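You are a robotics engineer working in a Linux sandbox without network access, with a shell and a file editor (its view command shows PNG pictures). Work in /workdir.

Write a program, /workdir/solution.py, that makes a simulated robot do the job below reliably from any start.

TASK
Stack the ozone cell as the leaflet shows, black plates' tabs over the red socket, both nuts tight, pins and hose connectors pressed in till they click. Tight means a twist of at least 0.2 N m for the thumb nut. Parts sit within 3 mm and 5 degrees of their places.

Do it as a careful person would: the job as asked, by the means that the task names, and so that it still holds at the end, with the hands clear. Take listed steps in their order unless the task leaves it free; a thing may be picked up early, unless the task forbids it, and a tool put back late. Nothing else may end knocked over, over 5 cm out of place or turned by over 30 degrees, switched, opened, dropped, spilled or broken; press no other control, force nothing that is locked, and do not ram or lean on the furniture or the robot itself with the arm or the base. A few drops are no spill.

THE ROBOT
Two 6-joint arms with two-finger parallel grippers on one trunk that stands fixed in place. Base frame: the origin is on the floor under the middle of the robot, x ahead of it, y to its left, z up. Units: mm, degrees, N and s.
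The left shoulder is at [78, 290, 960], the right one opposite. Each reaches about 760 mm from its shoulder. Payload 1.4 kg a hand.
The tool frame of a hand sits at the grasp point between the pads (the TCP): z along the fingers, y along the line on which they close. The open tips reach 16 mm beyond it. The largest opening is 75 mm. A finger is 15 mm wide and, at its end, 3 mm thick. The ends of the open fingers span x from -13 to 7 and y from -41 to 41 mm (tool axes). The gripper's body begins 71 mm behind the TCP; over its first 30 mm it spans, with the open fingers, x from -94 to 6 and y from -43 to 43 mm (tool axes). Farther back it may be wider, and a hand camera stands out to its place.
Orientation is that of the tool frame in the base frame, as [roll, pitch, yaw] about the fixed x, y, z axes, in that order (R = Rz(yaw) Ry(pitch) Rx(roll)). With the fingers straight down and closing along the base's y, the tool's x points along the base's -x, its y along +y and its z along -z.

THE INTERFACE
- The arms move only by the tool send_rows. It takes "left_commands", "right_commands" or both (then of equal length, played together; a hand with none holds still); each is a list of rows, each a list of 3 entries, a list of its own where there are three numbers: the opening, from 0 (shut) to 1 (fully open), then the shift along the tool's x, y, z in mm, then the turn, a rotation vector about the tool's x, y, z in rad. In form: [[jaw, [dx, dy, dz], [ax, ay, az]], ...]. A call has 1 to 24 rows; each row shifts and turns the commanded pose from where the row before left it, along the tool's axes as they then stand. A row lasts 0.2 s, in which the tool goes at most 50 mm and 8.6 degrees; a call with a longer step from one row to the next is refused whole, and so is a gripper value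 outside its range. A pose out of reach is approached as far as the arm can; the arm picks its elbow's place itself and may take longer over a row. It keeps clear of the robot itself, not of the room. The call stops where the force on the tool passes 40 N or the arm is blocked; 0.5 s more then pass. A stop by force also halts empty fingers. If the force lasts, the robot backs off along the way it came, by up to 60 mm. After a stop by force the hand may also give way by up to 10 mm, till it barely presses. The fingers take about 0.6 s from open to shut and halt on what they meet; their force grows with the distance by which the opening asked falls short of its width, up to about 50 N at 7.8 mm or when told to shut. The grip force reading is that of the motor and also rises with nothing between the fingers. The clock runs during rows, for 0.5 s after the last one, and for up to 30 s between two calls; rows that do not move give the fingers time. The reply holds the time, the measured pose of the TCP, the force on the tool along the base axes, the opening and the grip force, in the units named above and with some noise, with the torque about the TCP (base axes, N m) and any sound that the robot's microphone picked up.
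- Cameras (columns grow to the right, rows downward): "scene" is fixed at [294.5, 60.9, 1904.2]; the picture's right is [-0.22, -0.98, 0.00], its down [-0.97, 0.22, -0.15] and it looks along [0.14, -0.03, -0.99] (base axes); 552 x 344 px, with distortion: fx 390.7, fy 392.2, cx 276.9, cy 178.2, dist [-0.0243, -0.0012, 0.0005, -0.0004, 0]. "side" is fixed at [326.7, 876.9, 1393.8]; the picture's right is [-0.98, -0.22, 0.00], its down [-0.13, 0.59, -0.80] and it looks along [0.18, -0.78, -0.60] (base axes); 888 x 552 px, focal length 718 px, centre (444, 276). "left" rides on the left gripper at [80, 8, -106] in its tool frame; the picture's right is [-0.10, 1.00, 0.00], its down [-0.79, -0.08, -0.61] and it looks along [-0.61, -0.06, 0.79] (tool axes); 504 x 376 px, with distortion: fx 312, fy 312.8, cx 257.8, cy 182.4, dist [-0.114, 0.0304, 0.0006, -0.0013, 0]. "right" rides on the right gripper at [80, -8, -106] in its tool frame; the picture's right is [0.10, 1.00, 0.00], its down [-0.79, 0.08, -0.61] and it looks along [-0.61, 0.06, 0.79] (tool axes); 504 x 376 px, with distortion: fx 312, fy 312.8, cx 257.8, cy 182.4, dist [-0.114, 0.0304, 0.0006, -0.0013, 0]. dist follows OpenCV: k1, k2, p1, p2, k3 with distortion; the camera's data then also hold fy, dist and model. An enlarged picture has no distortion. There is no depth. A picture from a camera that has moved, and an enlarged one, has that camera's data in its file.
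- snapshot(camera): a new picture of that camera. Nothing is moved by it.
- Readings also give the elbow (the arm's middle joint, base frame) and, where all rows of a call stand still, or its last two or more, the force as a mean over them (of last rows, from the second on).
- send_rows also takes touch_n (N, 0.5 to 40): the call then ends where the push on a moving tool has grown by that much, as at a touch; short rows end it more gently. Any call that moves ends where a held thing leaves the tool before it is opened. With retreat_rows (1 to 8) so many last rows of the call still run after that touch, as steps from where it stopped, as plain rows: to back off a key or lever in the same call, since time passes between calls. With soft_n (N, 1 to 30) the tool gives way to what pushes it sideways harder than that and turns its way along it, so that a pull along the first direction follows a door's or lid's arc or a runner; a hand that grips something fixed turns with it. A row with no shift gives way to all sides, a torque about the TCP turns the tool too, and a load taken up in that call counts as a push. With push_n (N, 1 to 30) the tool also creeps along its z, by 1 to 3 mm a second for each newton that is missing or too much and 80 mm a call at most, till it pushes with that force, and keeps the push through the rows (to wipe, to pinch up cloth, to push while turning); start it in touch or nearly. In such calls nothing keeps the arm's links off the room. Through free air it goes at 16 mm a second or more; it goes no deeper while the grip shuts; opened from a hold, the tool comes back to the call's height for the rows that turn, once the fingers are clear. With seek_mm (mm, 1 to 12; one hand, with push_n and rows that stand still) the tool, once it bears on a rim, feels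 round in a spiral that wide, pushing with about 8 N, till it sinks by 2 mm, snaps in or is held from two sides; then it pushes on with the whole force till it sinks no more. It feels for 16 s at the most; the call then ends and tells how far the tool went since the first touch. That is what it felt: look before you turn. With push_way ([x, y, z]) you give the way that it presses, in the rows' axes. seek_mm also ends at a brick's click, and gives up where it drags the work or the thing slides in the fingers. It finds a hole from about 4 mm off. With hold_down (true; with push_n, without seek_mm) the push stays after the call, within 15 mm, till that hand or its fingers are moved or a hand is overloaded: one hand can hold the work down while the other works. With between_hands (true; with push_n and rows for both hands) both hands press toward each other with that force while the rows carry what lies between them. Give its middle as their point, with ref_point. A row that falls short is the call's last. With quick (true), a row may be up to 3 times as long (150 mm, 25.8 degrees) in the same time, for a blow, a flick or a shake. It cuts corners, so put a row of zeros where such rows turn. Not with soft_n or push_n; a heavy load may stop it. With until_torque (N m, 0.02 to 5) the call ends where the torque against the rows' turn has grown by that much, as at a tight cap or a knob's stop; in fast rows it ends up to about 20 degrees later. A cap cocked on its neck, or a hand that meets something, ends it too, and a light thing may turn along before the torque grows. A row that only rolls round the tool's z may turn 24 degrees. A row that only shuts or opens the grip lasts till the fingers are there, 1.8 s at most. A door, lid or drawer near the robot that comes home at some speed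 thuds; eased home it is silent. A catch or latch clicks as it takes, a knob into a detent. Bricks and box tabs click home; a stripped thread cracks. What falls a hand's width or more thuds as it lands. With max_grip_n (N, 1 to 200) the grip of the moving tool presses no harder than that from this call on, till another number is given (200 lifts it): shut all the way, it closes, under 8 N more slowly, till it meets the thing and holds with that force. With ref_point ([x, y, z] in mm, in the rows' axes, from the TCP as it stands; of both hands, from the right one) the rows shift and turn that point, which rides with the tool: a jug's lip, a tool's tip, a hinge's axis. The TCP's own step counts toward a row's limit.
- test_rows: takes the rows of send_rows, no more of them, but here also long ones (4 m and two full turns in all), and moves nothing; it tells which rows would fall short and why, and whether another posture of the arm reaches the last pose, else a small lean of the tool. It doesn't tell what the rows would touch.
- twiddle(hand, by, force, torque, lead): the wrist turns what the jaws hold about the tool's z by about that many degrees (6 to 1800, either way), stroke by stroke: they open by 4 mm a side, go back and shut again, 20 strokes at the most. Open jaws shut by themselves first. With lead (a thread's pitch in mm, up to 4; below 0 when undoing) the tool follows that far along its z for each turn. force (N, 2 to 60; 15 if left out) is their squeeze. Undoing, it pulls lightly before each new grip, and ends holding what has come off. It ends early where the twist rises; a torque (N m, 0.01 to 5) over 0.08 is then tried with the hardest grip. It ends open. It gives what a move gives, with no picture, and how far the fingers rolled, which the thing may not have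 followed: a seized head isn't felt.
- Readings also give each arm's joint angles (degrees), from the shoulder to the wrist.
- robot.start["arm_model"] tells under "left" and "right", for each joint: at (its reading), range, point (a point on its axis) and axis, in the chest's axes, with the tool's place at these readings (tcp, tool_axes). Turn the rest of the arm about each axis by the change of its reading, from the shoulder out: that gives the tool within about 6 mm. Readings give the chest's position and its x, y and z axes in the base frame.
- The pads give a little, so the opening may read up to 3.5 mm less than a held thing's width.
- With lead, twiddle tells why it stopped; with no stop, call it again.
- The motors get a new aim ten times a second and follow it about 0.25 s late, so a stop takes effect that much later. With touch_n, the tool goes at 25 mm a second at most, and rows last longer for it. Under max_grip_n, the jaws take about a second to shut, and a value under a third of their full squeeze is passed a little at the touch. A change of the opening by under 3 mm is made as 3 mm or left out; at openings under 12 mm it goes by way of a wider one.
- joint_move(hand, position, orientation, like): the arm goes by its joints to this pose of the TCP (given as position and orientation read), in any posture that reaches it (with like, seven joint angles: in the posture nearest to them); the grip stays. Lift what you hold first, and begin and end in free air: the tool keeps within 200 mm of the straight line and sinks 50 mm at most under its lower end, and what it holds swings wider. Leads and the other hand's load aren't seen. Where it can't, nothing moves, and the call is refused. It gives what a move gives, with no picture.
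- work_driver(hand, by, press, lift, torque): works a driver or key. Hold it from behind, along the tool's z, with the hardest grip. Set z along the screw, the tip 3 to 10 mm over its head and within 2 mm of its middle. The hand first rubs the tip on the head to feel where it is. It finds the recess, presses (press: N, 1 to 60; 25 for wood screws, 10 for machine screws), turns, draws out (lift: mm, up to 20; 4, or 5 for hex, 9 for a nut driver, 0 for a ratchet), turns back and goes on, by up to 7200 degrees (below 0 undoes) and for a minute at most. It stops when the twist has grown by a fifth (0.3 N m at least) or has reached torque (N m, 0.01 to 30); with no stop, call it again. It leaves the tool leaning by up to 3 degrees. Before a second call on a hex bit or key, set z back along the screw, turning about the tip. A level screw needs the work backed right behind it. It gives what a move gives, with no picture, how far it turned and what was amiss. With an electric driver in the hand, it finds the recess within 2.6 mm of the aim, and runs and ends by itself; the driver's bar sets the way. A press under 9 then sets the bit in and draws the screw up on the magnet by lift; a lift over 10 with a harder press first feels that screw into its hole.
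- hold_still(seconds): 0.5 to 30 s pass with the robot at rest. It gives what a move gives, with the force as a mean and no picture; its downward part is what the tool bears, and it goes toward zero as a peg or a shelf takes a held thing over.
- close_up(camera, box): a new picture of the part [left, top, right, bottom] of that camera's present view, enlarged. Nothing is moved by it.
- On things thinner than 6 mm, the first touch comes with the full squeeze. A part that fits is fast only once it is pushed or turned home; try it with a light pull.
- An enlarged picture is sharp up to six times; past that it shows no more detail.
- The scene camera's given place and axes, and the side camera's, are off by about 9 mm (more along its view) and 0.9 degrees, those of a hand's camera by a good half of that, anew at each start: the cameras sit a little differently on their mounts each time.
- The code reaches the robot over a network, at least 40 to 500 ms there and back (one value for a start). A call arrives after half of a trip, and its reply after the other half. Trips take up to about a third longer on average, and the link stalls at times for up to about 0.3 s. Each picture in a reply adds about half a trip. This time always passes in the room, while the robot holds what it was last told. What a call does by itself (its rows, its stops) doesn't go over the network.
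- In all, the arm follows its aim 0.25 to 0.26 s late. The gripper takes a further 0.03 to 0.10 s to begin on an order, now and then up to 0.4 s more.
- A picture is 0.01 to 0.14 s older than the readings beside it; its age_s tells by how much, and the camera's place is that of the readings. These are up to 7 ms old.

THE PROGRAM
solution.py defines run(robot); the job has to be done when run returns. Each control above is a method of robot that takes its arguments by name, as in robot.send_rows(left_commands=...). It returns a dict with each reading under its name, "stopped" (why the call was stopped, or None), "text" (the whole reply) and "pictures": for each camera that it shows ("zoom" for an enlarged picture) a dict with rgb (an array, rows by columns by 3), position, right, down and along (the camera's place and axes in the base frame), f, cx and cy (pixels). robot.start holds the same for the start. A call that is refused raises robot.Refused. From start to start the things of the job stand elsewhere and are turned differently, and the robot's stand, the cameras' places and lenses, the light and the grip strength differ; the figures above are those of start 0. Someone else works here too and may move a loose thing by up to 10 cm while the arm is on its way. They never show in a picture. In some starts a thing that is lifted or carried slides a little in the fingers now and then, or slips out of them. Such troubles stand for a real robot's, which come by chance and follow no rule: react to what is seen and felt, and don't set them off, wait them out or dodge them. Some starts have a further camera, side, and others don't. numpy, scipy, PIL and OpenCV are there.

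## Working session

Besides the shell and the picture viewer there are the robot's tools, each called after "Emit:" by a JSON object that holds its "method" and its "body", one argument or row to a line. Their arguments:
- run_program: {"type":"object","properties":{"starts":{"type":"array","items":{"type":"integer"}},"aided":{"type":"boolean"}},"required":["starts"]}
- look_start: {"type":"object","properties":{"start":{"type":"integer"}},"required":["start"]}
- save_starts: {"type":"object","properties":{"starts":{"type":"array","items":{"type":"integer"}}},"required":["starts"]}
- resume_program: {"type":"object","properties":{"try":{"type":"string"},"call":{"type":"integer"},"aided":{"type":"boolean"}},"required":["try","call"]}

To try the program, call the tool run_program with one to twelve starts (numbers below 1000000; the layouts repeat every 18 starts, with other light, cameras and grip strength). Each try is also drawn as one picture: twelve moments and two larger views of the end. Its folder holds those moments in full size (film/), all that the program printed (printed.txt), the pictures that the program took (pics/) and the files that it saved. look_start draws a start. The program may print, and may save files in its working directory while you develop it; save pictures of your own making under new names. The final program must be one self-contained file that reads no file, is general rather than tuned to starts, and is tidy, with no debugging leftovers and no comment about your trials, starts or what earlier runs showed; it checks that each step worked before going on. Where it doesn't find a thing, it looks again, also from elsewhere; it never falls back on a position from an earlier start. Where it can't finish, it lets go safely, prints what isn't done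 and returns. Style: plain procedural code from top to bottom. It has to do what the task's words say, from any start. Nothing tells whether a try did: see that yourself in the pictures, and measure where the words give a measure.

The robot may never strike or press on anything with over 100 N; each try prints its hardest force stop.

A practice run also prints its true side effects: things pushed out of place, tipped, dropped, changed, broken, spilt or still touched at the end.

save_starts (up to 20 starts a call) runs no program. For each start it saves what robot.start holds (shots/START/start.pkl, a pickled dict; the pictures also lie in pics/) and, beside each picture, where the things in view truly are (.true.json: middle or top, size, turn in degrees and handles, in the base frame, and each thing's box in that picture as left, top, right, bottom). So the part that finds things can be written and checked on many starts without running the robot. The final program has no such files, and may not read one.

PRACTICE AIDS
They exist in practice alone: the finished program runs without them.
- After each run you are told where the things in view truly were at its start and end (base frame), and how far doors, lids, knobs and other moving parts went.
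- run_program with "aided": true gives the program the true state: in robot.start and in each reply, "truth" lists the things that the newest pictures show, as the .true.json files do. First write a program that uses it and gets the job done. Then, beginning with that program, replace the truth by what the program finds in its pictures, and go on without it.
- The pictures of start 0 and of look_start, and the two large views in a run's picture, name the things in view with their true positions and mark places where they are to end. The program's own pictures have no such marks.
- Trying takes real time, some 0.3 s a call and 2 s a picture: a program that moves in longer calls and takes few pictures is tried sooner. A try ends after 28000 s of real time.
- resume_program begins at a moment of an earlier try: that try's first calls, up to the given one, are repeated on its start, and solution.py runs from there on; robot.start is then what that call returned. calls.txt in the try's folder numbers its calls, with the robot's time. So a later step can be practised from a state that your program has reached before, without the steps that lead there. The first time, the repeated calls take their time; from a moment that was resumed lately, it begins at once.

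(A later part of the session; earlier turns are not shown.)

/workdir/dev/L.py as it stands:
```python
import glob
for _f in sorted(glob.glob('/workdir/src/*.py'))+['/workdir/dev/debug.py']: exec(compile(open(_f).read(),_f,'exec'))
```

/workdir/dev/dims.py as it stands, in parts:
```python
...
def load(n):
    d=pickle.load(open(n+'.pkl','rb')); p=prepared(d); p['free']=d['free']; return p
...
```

```bash
cd /workdir && cat src/70_handling.py
```

```text
# ---------------------------------------------------------------- getting about

def travel(hand, q):
    """Go to these joints, rising on the way as far as it takes to pass over everything."""
    arm, maps = ARM[hand], height_maps()
    P, tips = hand_points(hand, width(hand))
    if arm['held'] is not None:
        load = apply(arm['held']['grip'], points_of(arm['held']['shape']))
        P, tips = np.r_[P, load], np.r_[tips, np.ones(len(load), bool)]
    heights = np.array([forward(hand, end)[2, 3] for end in (arm['q'], q)])
    for lift in (0, 20, 40, 60, 80, 100, 130, 160, 200, 250):
        up, over = (risen(hand, end, dz) for end, dz in zip((arm['q'], q), np.maximum(heights.min() + lift - heights, 0)))
        way = np.linspace(up, over, int(deg(np.abs(over - up).max()) / 1.5) + 2)
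        if headroom(maps, np.array([true_pose(hand, step) for step in way]), P, tips & False)[1].min() > 6:
            break
    path = []
    for a, b in ((arm['q'], up), (over, q)):
        path.append([*np.linspace(a, b, int(norm((forward(hand, a) - forward(hand, b))[:3, 3]) / 22) + 2)[1:], b])
    play(hand, path[0] + [over] + path[1] + [q])


def park(hand, swing=75):
    """Fold an arm away to its side."""
    q = rad([swing * SIDE[hand], -5, 105, 80, 0, 0])
    if np.abs(ARM[hand]['q'] - q).max() > 0.01:
        travel(hand, q)


def parked(hand):
    return ARM[hand]['q'][0] * SIDE[hand] > rad(70)


def use(hand):
    if not parked(OTHER[hand]):
        park(OTHER[hand])


def viewpoints(hand, target, distance=230):
    """Tool poses from which the hand's camera has the target in full view, the easiest first."""
    maps, way = height_maps(), bearing(hand, target)
    sight = ARM[hand]['mount'][:3, :3] @ unit(np.array([0, -0.15, 1]))
    Ts = []
    for lean in range(0, 61, 15):
        for roll in range(-90, 91, 30):
            R = downward(way + rad(roll), rad(lean), way)
            if (R @ sight)[2] < -0.55:
                Ts.append(pose(R, target - R @ (ARM[hand]['mount'][:3, 3] + sight * distance)))
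    Ts = np.array(Ts)
    cost = strain(hand, Ts) + 40 * (Ts[:, :3, :3] @ sight)[:, 2]
    cost[headroom(maps, Ts, *hand_points(hand, 75))[1] < 25] = np.inf
    return [Ts[i] for i in np.argsort(cost) if np.isfinite(cost[i])]


def balls(hand, q):
    """Middles and radii of balls that together cover an arm."""
    T, R = forward(hand, q), rz(q[0])
    elbow = shoulder(hand) + R @ ry(q[1]) @ [0, 0, 264]
    wrist = elbow + R @ ry(q[1] + q[2]) @ [-60, 0, 245]
    tool_balls = np.array([[0, 0, 0, 25], [-15, 0, -45, 50], [-44, 0, -95, 72], [-44, 0, -166, 60], [90, 0, -115, 35], [40, 0, -125, 25]])
    links = np.r_[np.linspace(shoulder(hand), elbow, 4), np.linspace(elbow, wrist, 5)]
    return np.r_[links, apply(T, tool_balls[:, :3])], np.r_[np.full(len(links), 60), tool_balls[:, 3]]


def gap_between_arms(hand, q):
    (P, r), (Q, s) = balls(hand, q), balls(OTHER[hand], ARM[OTHER[hand]]['q'])
    return (norm(P[:, None] - Q, axis=2) - r[:, None] - s).min()


def watch(hand, target):
    """Bring a hand's camera to see the target across the other camera's line of sight; True where it can."""
    other = tool(OTHER[hand]) @ ARM[OTHER[hand]]['mount']
    sight = unit((target - other[:3, 3])[:2])
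    options = []
    for distance in (240, 300, 370):
        for rank, T in enumerate(viewpoints(hand, target, distance)):
            q = true_joints(hand, T)
            if min(gap_between_arms(hand, step) for step in np.linspace(ARM[hand]['q'], q, 10)) > 30:
                own = target - (T @ ARM[hand]['mount'])[:3, 3]
                seen = not any(hidden(t['shape'], inv(t['T'])[:3, :3] @ (target - own) + inv(t['T'])[:3, 3], apply(inv(t['T']), [target]), 3)
                               for t in things('end plate', 'nut', 'red pin', 'black pin', 'connector', state='set'))
                options.append((rank + distance / 10 + 60 * (unit(own[:2]) @ sight) ** 2 + 50 * (not seen), q))
    if options:
        travel(hand, min(options, key=lambda o: o[0])[1])
        dbg('watch', hand, min(o[0] for o in options), deg(ARM[hand]['q']), gap_between_arms(hand, ARM[hand]['q']))
    return bool(options)


def learn_arm(hand):
    """Look at the rack and the base from several sides, which tells how the arm truly lies."""
    use(hand)
    jaws(hand, 75)
    base = things('base')[0]['T']
    rack = min(things('rack'), key=lambda r: reach_to(hand, r['T'][:3, 3]))['T']
    targets = [apply(rack, [0, 0, 17]), apply(rack, [0, 0, 17]), apply(base, [0, 0, 30]), apply(base, [0, 0, 30])]
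    found, last = 0, None
    for k, target in enumerate(targets):
        views = viewpoints(hand, target, 280 if k == 0 else 230)[:8]
        if not views:
            continue
        last = views[0] if k % 2 == 0 else min(views, key=lambda T: T[:3, 0] @ last[:3, 0])
        travel(hand, joints_for(hand, last))
        pic = photo(hand)
        if found or get_bearings(pic):
            found += len(observe_all(pic))
        dbg('learn', hand, found, deg(offsets(hand)), pic=pic)
    if not found:
        raise Trouble(f'the {hand} camera finds none of the parts')
    ARM[hand]['learnt'] = True


# ---------------------------------------------------------------- taking a part

def look_at(hand, thing):
    """Find a resting thing from where the hand is."""
    pic = photo(hand)
    observe_all(pic, but=thing)
    if thing['kind'] not in FLAT:
        pic = photo(hand, middle_of(thing['kind'], thing['T']), 110)
    found = observe(pic, thing, 0.5)
    if not found:
        set_pose(thing, thing['T'], 8, 6)
        found = observe(pic, thing, 0.65)
    dbg('look', thing['kind'], S['last fit'][1:], thing['T'][:3, 3], pic=pic)
    if not found:
        thing['state'] = 'lost'
        raise Trouble(f'the {thing["kind"]} is not where it was')


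def measure(pic, thing, slipped=False):
    """Find how a part sits in the fingers, searching wider where it may have slipped; True where it shows."""
    if slipped:
        loosen(thing, [3, 0.7, 3, 0.15 if thing['kind'] == 'gasket' else 0.03, 0.1, 0.02])
    set_screens(pic, thing)
    T0, J = expected(pic, thing)
    prior = np.linalg.inv(J @ S['P'] @ J.T + fit_spread(thing, T0))
    slips = [pose(rx(rad(a))) for a in (-12, 12) if thing['kind'] == 'gasket'] + [pose(ry(rad(a))) for a in (-8, 8, -18, 18)]
    slips += [pose(p=ry(a) @ [r, 0, 0]) for r in (3, 7) for a in np.arange(6) * np.pi / 3]
    best = (0.0,)
    for slip in [np.eye(4)] + slips * slipped:
        start = T0 @ inv(thing['grip']) @ slip @ thing['grip']
        T, share, count, H = fit(pic, thing['shape'], start, prior, spans=(9, 6, 4, 3, 2, 1.5, 1.5), T0=T0)
        best = max(best, (share * (count > 20), T, H), key=lambda b: b[0])
        if best[0] > min(0.9, thing['share'] - 0.04):
            break
    G = thing['grip']
    if best[0] > 0.45:
        absorb(pic, thing, best[1], best[2] / 2)
        thing['share'] = best[0]
    dbg('held', pic['hand'], thing['kind'], best[0], count, twist(thing['grip'] @ inv(G)) * [1, 1, 1, 57, 57, 57], width(thing['hand']))
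    return best[0] > 0.45


def lower_onto(hand, T, height, points, tolerance=1.5):
    """Bring the tool down to T from so high over it; gives how far above T it ends."""
    hover(hand, raised(T, height - 3), 3, points, tolerance, tries=4)
    line(hand, T, 3)
    for _ in range(3):
        short = tool(hand)[2, 3] - T[2, 3]
        if short < 0.8 or short > 6:
            break
        sink(hand, short + 0.3, 1)
    return tool(hand)[2, 3] - T[2, 3]


def take(thing, move):
    hand, g = move['hand'], move['grip']
    arm = ARM[hand]
    use(hand)
    jaws(hand, g['opening'])
    top = apply(thing['T'], points_of(thing['shape']))[:, 2].max()
    tips = np.concatenate([finger(PAD[:2], side, g['opening']) for side in (-1, 1)])
    height = top - apply(thing['T'] @ g['G'], tips)[:, 2].min() + 4
    travel(hand, risen(hand, joints_for(hand, thing['T'] @ g['G']), height + 25))
    look_at(hand, thing)
    T = thing['T'] @ g['G']
    short = lower_onto(hand, T, height, tips)
    dbg('down', short, (tool(hand) - T)[:3, 3], S['reply'][hand + '_force'])
    if short > 3:
        raise Trouble(f'the fingers do not get down beside the {thing["kind"]}')
    grip = inv(tool(hand)) @ thing['T']
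    held = jaws(hand, 0)
    if not 0.6 * g['across'] < held < g['across'] + 3:
        raise Trouble(f'the fingers missed the {thing["kind"]}')
    grip[1, 3] = inv(g['G'])[1, 3]
    thing.update(grip=grip, hand=hand, state='held', across=held, share=1.0, home=thing['T'], move=move)
    set_pose(thing, thing['T'], 0.5, 0.5)
    arm['held'] = thing
    rise(hand, 12, 3)
    rise(hand, 35 if thing['kind'].endswith('pin') else 20)
    still_held(hand)


def still_held(hand):
    if width(hand) < 0.7 * ARM[hand]['held']['across']:
        raise Trouble(f'the {ARM[hand]["held"]["kind"]} has slipped out')


def let_go(hand, opening, T, state):
    """Open the fingers; the part is expected to come to rest at T."""
    thing = ARM[hand]['held']
    jaws(hand, opening)
    set_pose(thing, T, 1.0 if state == 'set' else 4.0, 1.0 if state == 'set' else 4.0)
    thing['state'], ARM[hand]['held'] = state, None


def same_way(kind, T, like):
    """Of the poses that are all one for this part, that nearest to the pose like."""
    return max(T @ turns_of(kind), key=lambda U: np.trace(U[:3, :3].T @ like[:3, :3]))


def lay_down(move):
    hand, g = move['hand'], move['grip']
    thing = ARM[hand]['held']
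    T = raised(move['spot']['T'] @ move['turned'], move['drop'] + 0.5)
    travel(hand, risen(hand, joints_for(hand, T), 30))
    still_held(hand)
    measure(photo(hand), thing, True)
    place = same_way(thing['kind'], move['spot']['T'], T @ thing['grip'])
    T = raised(T, raised(place, move['drop'] + 0.5)[2, 3] - (T @ thing['grip'])[2, 3])
    lower_onto(hand, T, 14, np.zeros((1, 3)), 2.5)
    lying = tool(hand) @ thing['grip']
    let_go(hand, g['opening'], pose(place[:3, :3], np.r_[lying[:2, 3], place[2, 3]]), 'loose')
    rise(hand, 30, 5)


def put_aside(hand):
    """Lay what a hand holds on the nearest free place."""
    thing = ARM[hand]['held']
    maps, g = height_maps(thing), dict(thing['move']['grip'], G=inv(thing['grip']))
    moves = []
    for spot in spare_spots(thing, maps):
        cost, turned, drop = (v[0] for v in rate(hand, thing['kind'], [g], spot, maps, False))
        moves.append((cost + spot['cost'] + norm((spot['T'] - thing['home'])[:3, 3]) / 10,
                      {'hand': hand, 'grip': g, 'spot': spot, 'turned': turned, 'drop': drop}))
    lay_down(min(moves, key=lambda m: m[0])[1])


def drag(thing, move):
    """Hook the fingertips behind a flat part and draw it nearer."""
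    hand = move['hand']
    use(hand)
    jaws(hand, move['opening'])
    travel(hand, risen(hand, joints_for(hand, thing['T'] @ move['hook']), 45))
    look_at(hand, thing)
    T = raised(thing['T'] @ move['hook'], -1.5)
    hover(hand, T, 12, np.zeros((1, 3)), 2.0, tries=4)
    sink(hand, tool(hand)[2, 3] - T[2, 3])
    length = norm(move['shift']) + 8
    for d in np.linspace(0, length, int(length / 22) + 2)[1:]:
        goal = shifted(T, unit(move['shift']) * d)
        line(hand, goal, 4)
        dbg('drag', d, (tool(hand) - goal)[:3, 3], S['reply'][hand + '_force'])
        retrim(hand, 0.7)
    line(hand, shifted(aim(hand), UP * 6 - unit(move['shift']) * 8), 4)
    ARM[hand]['trim'] = np.zeros(6)
    rise(hand, 30)
    set_pose(thing, shifted(thing['T'], move['shift']), 5, 4)
```

```bash
cd /workdir && cat src/75_fitting.py src/80_job.py dev/debug.py dev/m1.py dev/n7.py dev/nlib.py
```

```text
# ---------------------------------------------------------------- putting parts in their places

LEDGE_Z = 77.0
PLUGS = ('red pin', 'black pin', 'connector')


def base_pose():
    return things('base')[0]['T']


def height_of(T):
    return (inv(base_pose()) @ T)[2, 3]


def held_height(hand):
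    return height_of(tool(hand) @ ARM[hand]['held']['grip'])


def tool_over(move, z, dx=0.0, dy=0.0, turn=0.0):
    """The tool pose that holds the part over its place at height z, shifted along the base's axes and turned."""
    thing, B = ARM[move['hand']]['held'], base_pose()
    T = B @ move['place']
    return shifted(T, B[:3, :3] @ [dx, dy, z - height_of(T)]) @ pose(rz(turn)) @ inv(thing['grip'])


def look_at_work(hand, slipped=False):
    """Find the base and the part in the fingers, also from the other hand where that is watching."""
    thing = ARM[hand]['held']
    loosen(thing, np.r_[0.4, 0.1, 0.4, rad([0.3, 1, 0.3])])
    pic = photo(hand)
    seen = observe_all(pic)
    found = measure(pic, thing, slipped)
    dbg('base', [t['kind'] for t in seen], S['last fit'][1:], deg(offsets(hand)), pic=pic)
    if thing['kind'] not in FLAT:
        span = 105 if thing['kind'].endswith('pin') else 70
        near = photo(hand, middle_of(thing['kind'], thing['T']), span)
        found = measure(near, thing)
        dbg('near', pic=near)
        if not parked(OTHER[hand]):
            near = photo(OTHER[hand], thing['T'][:3, 3] + 10 * UP, 170)
            seen = observe_all(near)
            measure(near, thing)
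            dbg('other', [t['kind'] for t in seen], (inv(base_pose()) @ thing['T'])[:3, 3], deg((inv(base_pose()) @ thing['T'])[:2, 2]), pic=near)
    return found


def bring_over(move, z):
    """Carry the held part to height z over its place, and look at both."""
    hand = move['hand']
    thing = ARM[hand]['held']
    T = move['spot']['T']
    move['place'] = inv(base_pose()) @ same_way(thing['kind'], T, T @ move['turned'] @ thing['grip'])
    views = [tool_over(move, z, 0, dy) for dy in (50, -50)] if thing['kind'] in FLAT else []
    view = [T for T in views if np.isfinite(strain(hand, T))] + [tool_over(move, z)]
    travel(hand, joints_for(hand, view[0]))
    hover(hand, view[0], 0, np.zeros((1, 3)), 99, tries=1)
    still_held(hand)
    if thing['kind'] in PLUGS and watch(OTHER[hand], apply(base_pose(), [*move['place'][:2, 3], z + 10])):
        pic = photo(OTHER[hand])
        dbg('watch', [t['kind'] for t in observe_all(pic)], pic=pic)
    if not look_at_work(hand, True):
        raise Trouble(f'the {thing["kind"]} does not show in the fingers')


def enter(move, mouth, depth):
    """Lower the held part by depth past the height mouth, trying round about where it bears on a rim."""
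    hand = move['hand']
    thing = ARM[hand]['held']
    large = thing['kind'] in FLAT
    points = np.array([[-STUD_X, 0, 0], [STUD_X, 0, 0]] if large else [[0.0, 0, 0]])
    about = [heading(a)[:2] * (1.9 if large else 1.3) for a in rad([0, 120, 240, 180, 300, 60])]
    for k, (dx, dy) in enumerate([(0, 0), (0, 0), (0, 0)] + about):
        miss = hover(hand, tool_over(move, mouth, dx, dy), 7 if large else 5, apply(thing['grip'], points), 0.5 if large else 0.35)
        if miss > 3:
            raise Trouble('the arm does not come to rest where it should')
        sink(hand, held_height(hand) - mouth + depth + 6)
        dbg('land', k, miss, (inv(base_pose()) @ tool(hand) @ thing['grip'])[:3, 3], S['reply'][hand + '_force'], width(hand))
        still_held(hand)
        if held_height(hand) < mouth - depth:
            return
        look_at_work(hand, large)
        if not large:
            absorb_touch(thing, mouth)
        dbg('  at', (inv(base_pose()) @ tool(hand) @ thing['grip'])[:3, 3])
        play(hand, [swung(hand, joints_for(hand, tool_over(move, mouth)), 8)] * 3, pace=0.3)
    raise Trouble(f'the {thing["kind"]} does not go into its place')


def over_the_studs(move):
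    """Thread a flat part or a bush over the studs and let it go on the stack."""
    hand = move['hand']
    thing = ARM[hand]['held']
    bring_over(move, STUD_Z + 18)
    enter(move, STUD_Z, 6)
    for dx, dy, turn in ((0, 0, 0), (0, 3, 0), (0, -3, 0), (3, 0, 0), (-3, 0, 0), (0, 0, 2), (0, 0, -2)):
        line(hand, tool_over(move, LEDGE_Z + 5, dx, dy, rad(turn)), 4)
        line(hand, tool_over(move, max(LEDGE_Z - 12, move['place'][2, 3]), dx, dy, rad(turn)), 4)
        dbg('ledge', dx, dy, turn, held_height(hand), S['reply'][hand + '_force'])
        if held_height(hand) < LEDGE_Z - 3:
            break
    else:
        raise Trouble(f'the {thing["kind"]} sticks on the studs')
    line(hand, tool_over(move, move['place'][2, 3] + move['drop'] + 1), 4)
    dbg('low', move['place'][2, 3], held_height(hand), S['reply'][hand + '_force'], width(hand))
    let_go(hand, move['grip']['opening'], base_pose() @ move['place'], 'set')
    rise(hand, 40)
    pic = photo(hand)
    observe_all(pic)
    set_pose(thing, thing['T'], 1.5, 1.5, np.r_[4, rad([3, 3])])
    share = observe(pic, thing)
    dbg('set', share, twist(inv(base_pose() @ move['place']) @ thing['T']) * [1, 1, 1, 57, 57, 57], pic=pic)


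# ---------------------------------------------------------------- the thumb nuts

NUT_START, NUT_END, NUT_OPENING = 84.0, 78.0, 42.0
TIGHT = 0.2


def onto_the_thread(move):
    """Slip a nut over its stud, down to where its thread begins."""
    hand = move['hand']
    bring_over(move, STUD_Z + 14)
    enter(move, STUD_Z, 4)
    line(hand, tool_over(move, NUT_START - 4), 3)
    dbg('low', held_height(hand), S['reply'][hand + '_force'])
    let_go(hand, NUT_OPENING, base_pose() @ flat(*move['place'][:2, 3], NUT_START), 'set')
    rise(hand, 30)


def longest_stroke(nut):
    """The hand, the grip and the turn of the longest easy clockwise stroke."""
    maps, turns, best = height_maps(nut), turns_of('nut'), (-np.inf,)
    for hand in SIDE:
        for lean in range(-30, 41, 5):
            G = turns @ grip([0, 0, 11], 0, lean, 0, 26, 9.5, 0)['G']
            Ts = nut['T'] @ G
            easy = (strain(hand, Ts) < 12) & (headroom(maps, Ts, *hand_points(hand, NUT_OPENING))[0] > 5)
            for j in range(len(turns)):
                n = min(int(np.argmin(np.roll(easy[::-1], j + 1))) - 1, 12)
                best = max(best, (n - abs(lean) / 6, hand, G[j], rad(15 * n)), key=lambda b: b[0])
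    if best[3] < rad(40):
        raise Trouble('there is no room to turn the nut')
    return best[1:]


def turn_to(hand, nut, G, start, end, step, **options):
    """Turn the hand about the nut's axis, clockwise from one angle to another."""
    angles = np.r_[np.linspace(start, end, int(abs(end - start) / step) + 2)[1:], end]
    play(hand, [joints_for(hand, nut['T'] @ pose(rz(-a)) @ G) for a in angles], **options)


def turned_by(hand, nut, G):
    return np.pi / 2 - wrap(yaw_of(inv(nut['T']) @ tool(hand) @ inv(G)) + np.pi / 2)


def proves_tight(hand, nut, G):
    """Turn on by little steps; True where the twist rises to twice what is asked."""
    start, twists = turned_by(hand, nut, G), [0.0]
    for angle in start + rad(np.arange(2, 10, 1.5)):
        turn_to(hand, nut, G, angle, angle, 1)
        twists.append(S['reply'][hand + '_moment'][2])
        dbg('twist', deg(angle - start), deg(turned_by(hand, nut, G) - start), twists[-1])
        if min(twists[-2:]) > 0.3 and twists[-1] > 2 * TIGHT:
            return True
    return False


def screw_down(nut):
    """Turn a nut stroke by stroke till it is tight; gives by how many turns it went."""
    hand, G, stroke = longest_stroke(nut)
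    use(hand)
    jaws(hand, NUT_OPENING)
    travel(hand, risen(hand, joints_for(hand, nut['T'] @ G), 40))
    observe_all(photo(hand))
    lower_onto(hand, nut['T'] @ G, 25, np.zeros((1, 3)))
    turns = 0.0
    for _ in range(int(8 * 2 * np.pi / stroke)):
        if not 21 < jaws(hand, 0) < 29:
            raise Trouble('the fingers missed the nut')
        # The aim lies a little low, which presses the nut onto its thread.
        nut['T'], tight = raised(nut['T'], -3), False
        try:
            turn_to(hand, nut, G, 0, stroke, rad(6.5 if turns < 5 else 4.5), until_torque=0.3)
        except Stopped:
            tight = proves_tight(hand, nut, G)
        done = turned_by(hand, nut, G)
        dbg('stroke', turns, deg(done), (inv(nut['T']) @ tool(hand) @ inv(G))[:3, 3], S['reply'][hand + '_force'])
        turns += done / (2 * np.pi)
        nut['T'] = raised(nut['T'], 3 - done / (2 * np.pi))
        turn_to(hand, nut, G, done, done, 1)
        jaws(hand, NUT_OPENING)
        if tight:
            rise(hand, 35)
            return turns
        turn_to(hand, nut, G, done, 0, rad(6.5))
        retrim(hand, 0.5)
    raise Trouble('the nut does not get tight')
# ---------------------------------------------------------------- the job

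STEPS = ([(kind, 0) for kind in ['gasket', 'black plate', 'gasket', 'grey plate'] * 2 + ['gasket', 'end plate']]
         + [('bush', 1), ('bush', -1), ('nut', 1), ('nut', -1), ('red pin', 1), ('black pin', -1),
            ('connector', 1), ('connector', -1)])


def level_for(step):
    return BED_Z + sum(THICK.get(kind, 0) for kind, _ in STEPS[:step])


def choose(step):
    """Which part to use for a step, and its first move. One that lies in front of the next plate goes first."""
    kind, slot = STEPS[step]
    following = [k for k, _ in STEPS[step + 1:] if k in FLAT[1:3]][:1] if kind in FLAT else []
    options = []
    for thing in things(kind, state='loose'):
        cost, move = best_move(thing, goal_of(kind, slot, level_for(step)))
        in_front = any(norm((t['T'] - thing['T'])[:2, 3]) < 100 for t in things(*following, state='loose'))
        options.append((cost - 100 * in_front - 200 * (thing is S.get('in work')), thing, move))
    if not options or np.isinf(min(o[0] for o in options)):
        raise Trouble(f'no {kind} can be reached')
    return min(options, key=lambda o: o[0])[1:]


def do_step(step):
    kind, slot = STEPS[step]
    for _ in range(6):
        thing, move = choose(step)
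        S['in work'] = thing
        dbg('move', step, kind, thing['T'][:3, 3], move=(thing, move))
        if 'hook' in move:
            drag(thing, move)
            continue
        take(thing, move)
        if not move['final']:
            lay_down(move)
            continue
        return seat(move, kind, slot, step)


def seat(move, kind, slot, step):
    thing = ARM[move['hand']]['held']
    if kind == 'nut':
        onto_the_thread(move)
        dbg('turns', screw_down(thing))
    else:
        over_the_studs(move)


def recover():
    """After a mishap: put down what is still held, get the hands clear and look at everything again."""
    for hand, arm in ARM.items():
        thing = arm['held']
        if thing is not None and width(hand) < 0.7 * thing['across']:
            thing.update(T=tool(hand) @ thing['grip'], state='lost')
            arm['held'] = None
        if not parked(hand):
            if arm['held'] is None:
                jaws(hand, width(hand) + 12)
            rise(hand, 60)
        if arm['held'] is not None:
            put_aside(hand)
    survey()


def attempt(step):
    for _ in range(4):
        try:
            return do_step(step)
        except Trouble as trouble:
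            dbg('TROUBLE', trouble)
            recover()
    raise Trouble('gave up')
import pickle, time, traceback
np.set_printoptions(precision=1,suppress=True,linewidth=200)
D={'calls':0,'n':0,'t0':time.time(),'log':[]}
def draw(pic,items,k=1):
    im=cv2.resize(pic['rgb'][:,:,::-1],None,fx=k,fy=k,interpolation=cv2.INTER_CUBIC)
    for shape,T,col in items:
        P,uv,n=edge_points(pic,shape,T,6)
        for u in (uv+.5)*k-.5: cv2.circle(im,(int(u[0]*16),int(u[1]*16)),8,col,-1,cv2.LINE_AA,4)
    return im
def desc(thing,m):
    if 'hook' in m:
        T=thing['T']@m['hook']; return '%s-drag%d(l%d,o%d)'%(m['hand'][0],norm(m['shift']),deg(np.arccos(-T[2,2])),m['opening'])
    T=thing['T']@m['grip']['G']; U=m['spot']['T']@m['turned']; f=lambda T:'%d/%d'%(round(deg(np.arcsin(-T[2,0]))),round(deg(np.arcsin(T[2,1]))))
    return '%s[w%d %s>%s d%d]%s'%(m['hand'][0],m['grip']['across'],f(T),f(U),m['drop'],'' if m['final'] else '@%d,%d,%d'%tuple(m['spot']['T'][:3,3]))
def fmt(a):
    if isinstance(a,(float,np.floating)): return '%.2f'%a if abs(a)<10 else '%.1f'%a
    if isinstance(a,(tuple,list)): return '('+' '.join(map(fmt,a))+')'
    return ' '.join(str(a).split()).replace('[ ','[')
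def dbg(*a,pic=None,move=None):
    s=' '.join(map(fmt,a))
    if move: s+=' '+desc(*move)
    if pic is not None:
        name='p%03d'%pic.get('no',D['calls']); s+=' <%s>'%name
        d={k:v for k,v in pic.items() if isinstance(k,str) and k not in('gx','gy','screens')}
        d['C']=camera_of(pic)[0]; back=inv(d['C']); items=[]
        for t in THINGS:
            if t['state']=='held': motion_of(t); items.append((t['shape'],back@t['T'],(0,255,255),t['kind']))
            elif t['state'] in('loose','lost') or t['kind'] not in FLAT[:3] or t is S.get('in work'): items.append((t['shape'],back@t['T'],(0,255,0),t['kind']))
        d['things']=[(i[3],i[1]) for i in items]; pic['screens']=[]
        if 'hand' in pic: d['mount']=ARM[pic['hand']]['mount']
        pickle.dump(d,open(name+'.pkl','wb')); cv2.imwrite(name+'.jpg',draw(pic,[i[:3] for i in items],1.5))
    open('log.txt','a').write('%d %s\n'%(D['calls'],s))
_call,_call_camera=call,call_camera
def call(name,**a):
    D['calls']+=1; D['n']+=1
    if D['n']>D.get('limit',1300) or time.time()-D['t0']>D.get('real',5000): raise RuntimeError('limit')
    r=_call(name,**a)
    for h in SIDE:
        if h+'_commands' in a and 'trim' in ARM[h]: D['log'].append((D['calls'],h,ARM[h]['q'].copy(),ARM[h]['trim'].copy(),ARM[h]['way'].copy(),ARM[h]['push'].copy(),read_joints(h),r[h+'_force'],r[h+'_moment'],r[h+'_grip_width'],ARM[h]['held'] is not None))
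    x=[l for l in r['text'].split('\n') if l.strip() and not l.startswith(('left','right','chest','clock'))]
    if name not in('snapshot','close_up') and (x or r['stopped']): dbg('  TEXT',' / '.join(x)[:260])
    return r
def call_camera(name,**a):
    D['calls']+=1; return _call_camera(name,**a)
_photo=photo
def photo(*a,**k):
    p=_photo(*a,**k); p['no']=D['calls']; return p
def checkpoint(name):
    S['reply']=dict(S['reply'],pictures={}); pickle.dump(({k:v for k,v in S.items() if k not in('robot',) and not(isinstance(k,tuple))},ARM,THINGS,D['calls']),open('ck_%s.pkl'%name,'wb')); pickle.dump(D['log'],open('joints.pkl','wb'))
    dbg('CK',name,'clock',S['reply']['clock'],'real %.0f'%(time.time()-D['t0']))
def restore(robot,path):
    s,a,t,D['calls']=pickle.load(open('/workdir/runs/'+path+'.pkl','rb')); S.clear(); S.update(s,robot=robot); ARM.clear(); ARM.update(a); THINGS[:]=t
    for x in THINGS: x['shape']=SHAPE[x['kind']]
def side(name,P,half=60,cam='side'):
    sd=S['views'][cam]; u,v=pixels(sd,apply(inv(given_pose(sd)),np.array(P,float)))
    p=call_camera('close_up',camera=cam,box=[int(u-half*1.6),int(v-half),int(u+half*1.6),int(v+half)]); cv2.imwrite(name+'.jpg',p['rgb'][:,:,::-1])
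def opening_moves(robot):
    begin(robot); S['views']={k:{a:b for a,b in v.items() if a!='rgb'} for k,v in robot.start['pictures'].items()}
    survey(); dbg('survey',[t['kind'] for t in THINGS].__len__())
    for h in SIDE: learn_arm(h)
    checkpoint('start')
def guarded(f):
    def run(robot):
        try: f(robot)
        except Exception: dbg('EXC',traceback.format_exc()[-700:]); checkpoint('exc'); print('EXC')
    return run
@guarded
def run(robot):
    opening_moves(robot)
    for h in SIDE: dbg(h,deg(offsets(h)),shift_of(h),ARM[h]['mount'][:3,3])
    for step in range(12):
        attempt(step); checkpoint(str(step))
def turn_about(hand, centre, angle, dz=0.0, step=7.0, **options):
    A = aim(hand); n = int(abs(deg(angle)) / step) + 1
    play(hand, [joints_for(hand, pose(rz(angle * s), centre + UP * dz * s) @ pose(p=-centre) @ A) for s in np.r_[np.arange(1, n + 1) / n, 1, 1]], **options)
def st(hand,tag):
    B=things('base')[0]['T']; t=S['nut']
    T=inv(B)@tool(hand)@t['grip']; A=inv(B)@aim(hand)@t['grip']
    dbg(tag,T[:3,3],'yaw %.0f'%deg(yaw_of(T)),'aim',A[:3,3],'%.0f'%deg(yaw_of(A)),'tilt',deg(T[:2,2]),S['reply'][hand+'_force'],S['reply'][hand+'_moment'],width(hand))
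B=lambda:things('base')[0]['T']
@guarded
def run(robot):
    restore(robot,'029_start6/ck_socket'); D.update(limit=160); S['reply']=robot.start; hand=S['hand']; move=S['move']; thing=S['nut']; thing['hand']=hand
    n=min(things('nut'),key=lambda t:(inv(B())@t['T'])[0,3]); n['state']='lost'
    set_pose(thing,thing['T'],1,1); unsettle(1,0.3)
    for t in things('end plate'): loosen(t,[.7,.7,1,0,0,.005])
    line(hand,tool_over(move,27),3)
    watch('left',apply(B(),[SOCKET_X,0,60])); pic=photo('left'); dbg('watch', [t['kind'] for t in observe_all(pic)], pic=pic)
    look_at_work(hand,True); look_at_work(hand); checkpoint('watch')
    c=np.zeros(2)
    at=lambda:(inv(B())@tool(hand)@S['nut']['grip'])[:3,3]-[SOCKET_X,0,0]
    for k,d in enumerate([(0,0)]*4+[heading(a)[:2]*r for r in (1.2,) for a in rad([0,120,240,180,300,60])]):
        line(hand,tool_over(move,28,*(c+d)),3); a=at()
        line(hand,tool_over(move,14,*(c+d)),2); dbg(k,d,'up',a,'down',at(),S['reply'][hand+'_force'])
        if at()[2]<19.5: break
        if k<4: look_at_work(hand)
        c+=0.7*(d-at()[:2])
    else: return
    for z in (8,2,-4): line(hand,tool_over(move,z,*(c+d)),2); st(hand,'line')
    look_at_work(hand)
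    checkpoint('in')
    ARM[hand]['q']=read_joints(hand)
    for f in range(3,40,3):
        bear_down(hand,f); st(hand,'push %d'%f)
        if 'click' in S['reply']['text']: break
    bear_down(hand,0); st(hand,'free')
    look_at_work(hand); park('left')
    let_go(hand,30,tool(hand)@S['nut']['grip'],'set'); rise(hand,60); park(hand)
    side('s2',apply(B(),[SOCKET_X,0,50]),30)
    checkpoint('14')
def turn_about(hand, centre, angle, dz=0.0, step=7.0, **options):
    A = aim(hand); n = int(abs(deg(angle)) / step) + 1
    play(hand, [joints_for(hand, pose(rz(angle * s), centre + UP * dz * s) @ pose(p=-centre) @ A) for s in np.r_[np.arange(1, n + 1) / n, 1, 1]], **options)
def st(hand,tag):
    B=things('base')[0]['T']; t=S['nut']
    T=inv(B)@tool(hand)@t['grip']; A=inv(B)@aim(hand)@t['grip']
    dbg(tag,T[:3,3],'yaw %.0f'%deg(yaw_of(T)),'aim',A[:3,3],'%.0f'%deg(yaw_of(A)),'tilt',deg(T[:2,2]),S['reply'][hand+'_force'],S['reply'][hand+'_moment'],width(hand))
B=lambda:things('base')[0]['T']
```

```bash
cd /workdir && ls runs | tail -20 && cat tmp/lg.sh && tmp/lg.sh 032_start6 200 | tail -50; ls runs/032_start6 runs/032_start6/film | head -80
```

```text
018_start5
018_start6
018_start9
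019_start9
020_start9
021_start9
022_start0
022_start13
022_start6
022_start9
023_start6
024_start6
025_start6
026_start6
027_start6
028_start6
029_start6
030_start6
031_start6
032_start6
#!/bin/bash
# condensed log
grep -vE "^[0-9]+ (base|learn|at|  at|held|lifted) " /workdir/runs/$1/log.txt | sed -E 's/ <p[0-9]+>//' | cut -c1-${2:-150}
726 watch left 45.0 [-16.8 5. 97.9 60.9 4.7 0.5] 44.4
727 watch ()
729 near
730 other (end plate) [94. 1.8 23.5] [0.9 -0.7]
732 near
733 other (end plate) [93.8 1.9 23.7] [0.9 -0.7]
733 CK watch clock 1951.7 real 19
735 0 (0 0) up [-2.4 1.3 25.3] down [-2.2 2.2 20.6] (-0.90 -3.20 4.50)
737 near
738 other () [96. 2.4 20.7] [0.5 -0.7]
740 1 (0 0) up [-2.5 2. 24.3] down [-2.1 1.5 20.6] (-2.20 -2.30 5.20)
742 near
743 other (end plate) [96.1 0.9 21.5] [0.4 -0.8]
745 2 (0 0) up [-2.9 0.7 26.3] down [-2.4 -0. 21.8] (-2.60 -4.20 5.00)
747 near
748 other (end plate) [95.9 0.2 21.8] [0.8 -0.9]
750 3 (0 0) up [-2.5 -0.1 24.2] down [-2.4 0.2 21.6] (-2.10 -4.70 5.30)
752 near
753 other (end plate) [96. -0. 21.8] [1.1 -0.9]
755 4 [1.2 0. ] up [-2.7 -0.4 24.3] down [-2.3 -0.1 22. ] (-4.00 -5.40 5.80)
757 5 [-0.6 1. ] up [-2.5 -0.5 23.7] down [-2.3 -0.1 21.9] (-2.50 -4.20 7.00)
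759 6 [-0.6 -1. ] up [-2.3 -0.5 25. ] down [-1.9 -0.1 22. ] (-2.90 -5.50 6.70)
761 7 [-1.2 0. ] up [-2.1 -0.6 23.7] down [-1.8 -0.3 21.8] (-4.20 -5.00 7.20)
763 8 [0.6 -1. ] up [-1.7 -0.4 24.3] down [-1.8 -0.4 21.9] (-4.10 -6.20 7.00)
765 9 [0.6 1. ] up [-1.9 -0.7 23.7] down [-1.2 -0.5 22. ] (-1.90 -5.00 6.90)
runs/032_start6:
calls.txt
ck_watch.pkl
film
film.png
joints.pkl
log.txt
p727.jpg
p727.pkl
p728.jpg
p728.pkl
p729.jpg
p729.pkl
p730.jpg
p730.pkl
p731.jpg
p731.pkl
p732.jpg
p732.pkl
p733.jpg
p733.pkl
p736.jpg
p736.pkl
p737.jpg
p737.pkl
p738.jpg
p738.pkl
p741.jpg
p741.pkl
p742.jpg
p742.pkl
p743.jpg
p743.pkl
p746.jpg
p746.pkl
p747.jpg
p747.pkl
p748.jpg
p748.pkl
p751.jpg
p751.pkl
p752.jpg
p752.pkl
p753.jpg
p753.pkl
pics
printed.txt
solution.py

runs/032_start6/film:
00_1942s.png
01_1942s.png
02_1942s.png
03_1942s.png
04_1942s.png
05_1942s.png
06_2027s.png
07_2027s.png
08_2027s.png
09_2027s.png
10_2027s.png
11_2027s.png
```

View /workdir/start0/pics/000_side.png

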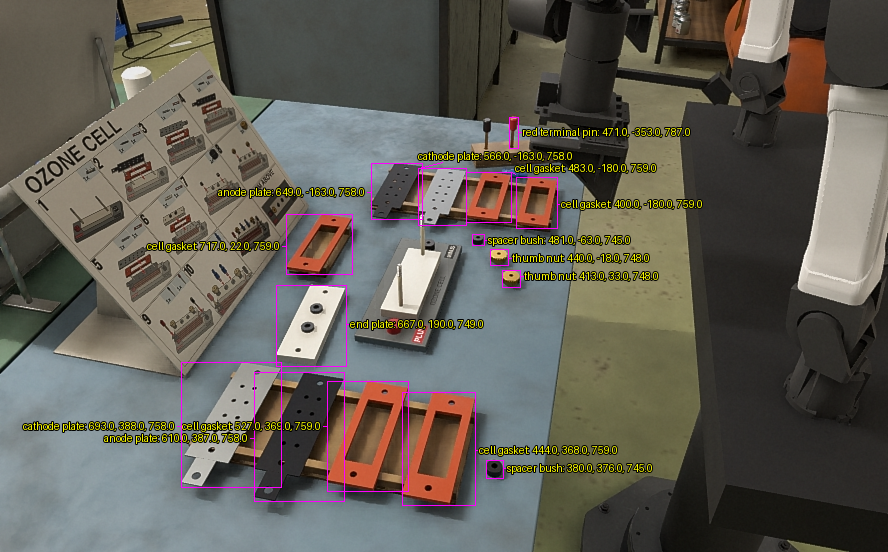

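```bash
cd /workdir && python3 -c "
import json
d=json.load(open('shots/6/pics/000_scene.true.json')) if True else 0
print(json.dumps(d)[:2500])
"; cat dev/P.py; cat tmp/ed.py; ls runs/021_start9 | head -50
```

```text
{"time_s": 0.0, "things": [{"name": "cell gasket", "centre": [362.0, 343.0, 759.0], "size": [150.0, 52.0, 5.0], "yaw": -84.0, "tilt": 0, "foot_top_z": [757.0, 762.0], "box": [152, 172, 195, 192]}, {"name": "anode plate", "centre": [525.0, 378.0, 758.0], "size": [184.0, 52.0, 2.0], "yaw": -84.0, "tilt": 0, "foot_top_z": [757.0, 759.0], "box": [155, 126, 210, 147]}, {"name": "cell gasket", "centre": [444.0, 352.0, 759.0], "size": [150.0, 52.0, 5.0], "yaw": -84.0, "tilt": 0, "foot_top_z": [757.0, 762.0], "box": [158, 149, 205, 171]}, {"name": "cathode plate", "centre": [608.0, 387.0, 758.0], "size": [184.0, 52.0, 2.0], "yaw": -84.0, "tilt": 0, "foot_top_z": [757.0, 759.0], "box": [161, 104, 215, 125]}, {"name": "cell gasket", "centre": [412.0, -215.0, 759.0], "size": [150.0, 52.0, 5.0], "yaw": -101.0, "tilt": 0, "foot_top_z": [757.0, 762.0], "box": [320, 197, 358, 231]}, {"name": "anode plate", "centre": [660.0, -245.0, 758.0], "size": [184.0, 52.0, 2.0], "yaw": -101.0, "tilt": 0, "foot_top_z": [757.0, 759.0], "box": [343, 133, 397, 166]}, {"name": "cell gasket", "centre": [494.0, -231.0, 759.0], "size": [150.0, 52.0, 5.0], "yaw": -101.0, "tilt": 0, "foot_top_z": [757.0, 762.0], "box": [330, 176, 359, 194]}, {"name": "cathode plate", "centre": [578.0, -229.0, 758.0], "size": [184.0, 52.0, 2.0], "yaw": -101.0, "tilt": 0, "foot_top_z": [757.0, 759.0], "box": [333, 154, 387, 182]}, {"name": "cell gasket", "centre": [632.0, -29.0, 759.0], "size": [150.0, 52.0, 5.0], "yaw": -95.0, "tilt": 0, "foot_top_z": [757.0, 762.0], "box": [282, 125, 329, 153]}, {"name": "end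 plate", "centre": [623.0, 142.0, 749.0], "size": [150.0, 52.0, 18.0], "yaw": -84.0, "tilt": 0, "foot_top_z": [740.0, 758.0], "box": [234, 118, 279, 140]}, {"name": "spacer bush", "centre": [365.0, 169.0, 745.0], "size": [18.0, 18.0, 10.0], "yaw": 177.0, "tilt": 0, "foot_top_z": [740.0, 750.0]}, {"name": "spacer bush", "centre": [442.0, -108.0, 745.0], "size": [18.0, 18.0, 10.0], "yaw": 106.0, "tilt": 0, "foot_top_z": [740.0, 750.0], "box": [310, 195, 316, 201]}, {"name": "thumb nut", "centre": [379.0, -49.0, 748.0], "size": [26.0, 26.0, 16.0], "yaw": 164.0, "tilt": 0, "foot_top_z": [740.0, 756.0], "box": [287, 207, 295, 215]}, {"name": "hose connector", "centre": [701.0, -331.0, 748.0], "size": [16.0, 16.0, 47.0], "yaw": -51.0, "tilt": 90, "foot_top_z": [740.0, 756.0], "box": [390, 141, 403, 147]}, {"name": "red terminal pin", "centre": [533.0, -397.0, 787.0], "size": [15.0, 15.0, 82.0], "yaw": 172.0, "t
from L import *
import glob
np.set_printoptions(precision=2,suppress=True,linewidth=220)
def loadp(run,n):
    d=pickle.load(open('/workdir/runs/%s/p%03d.pkl'%(run,n),'rb')); p=prepared(d); p['free']=d['free']; return p
def tw(D): return twist(D)*[1,1,1,57.3,57.3,57.3]
def crop(p,items,c,half,k=4):
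    im=draw(p,items,k); u,v=int(c[0]*k),int(c[1]*k); h=half*k
    im=cv2.copyMakeBorder(im,h,h,h,h,cv2.BORDER_CONSTANT); return im[max(v,0):max(v,0)+2*h,max(u,0):max(u,0)+2*h]
def sub(f,a,b,n=1):
    f='/workdir/'+f; s=open(f).read(); assert a in s,(f,a); open(f,'w').write(s.replace(a,b) if n==0 else s.replace(a,b,n))
def between(f,a,b,new):
    f='/workdir/'+f; s=open(f).read(); i=s.index(a); j=s.index(b,i+1) if b else len(s); open(f,'w').write(s[:i]+new+s[j:])
calls.txt
film
film.png
log.txt
p041.jpg
p041.pkl
p044.jpg
p044.pkl
p049.jpg
p049.pkl
p053.jpg
p053.pkl
p057.jpg
p057.pkl
p060.jpg
p060.pkl
p066.jpg
p066.pkl
p070.jpg
p070.pkl
p073.jpg
p073.pkl
p077.jpg
p077.pkl
p081.jpg
p081.pkl
p087.jpg
p087.pkl
p091.jpg
p091.pkl
pics
printed.txt
solution.py
```

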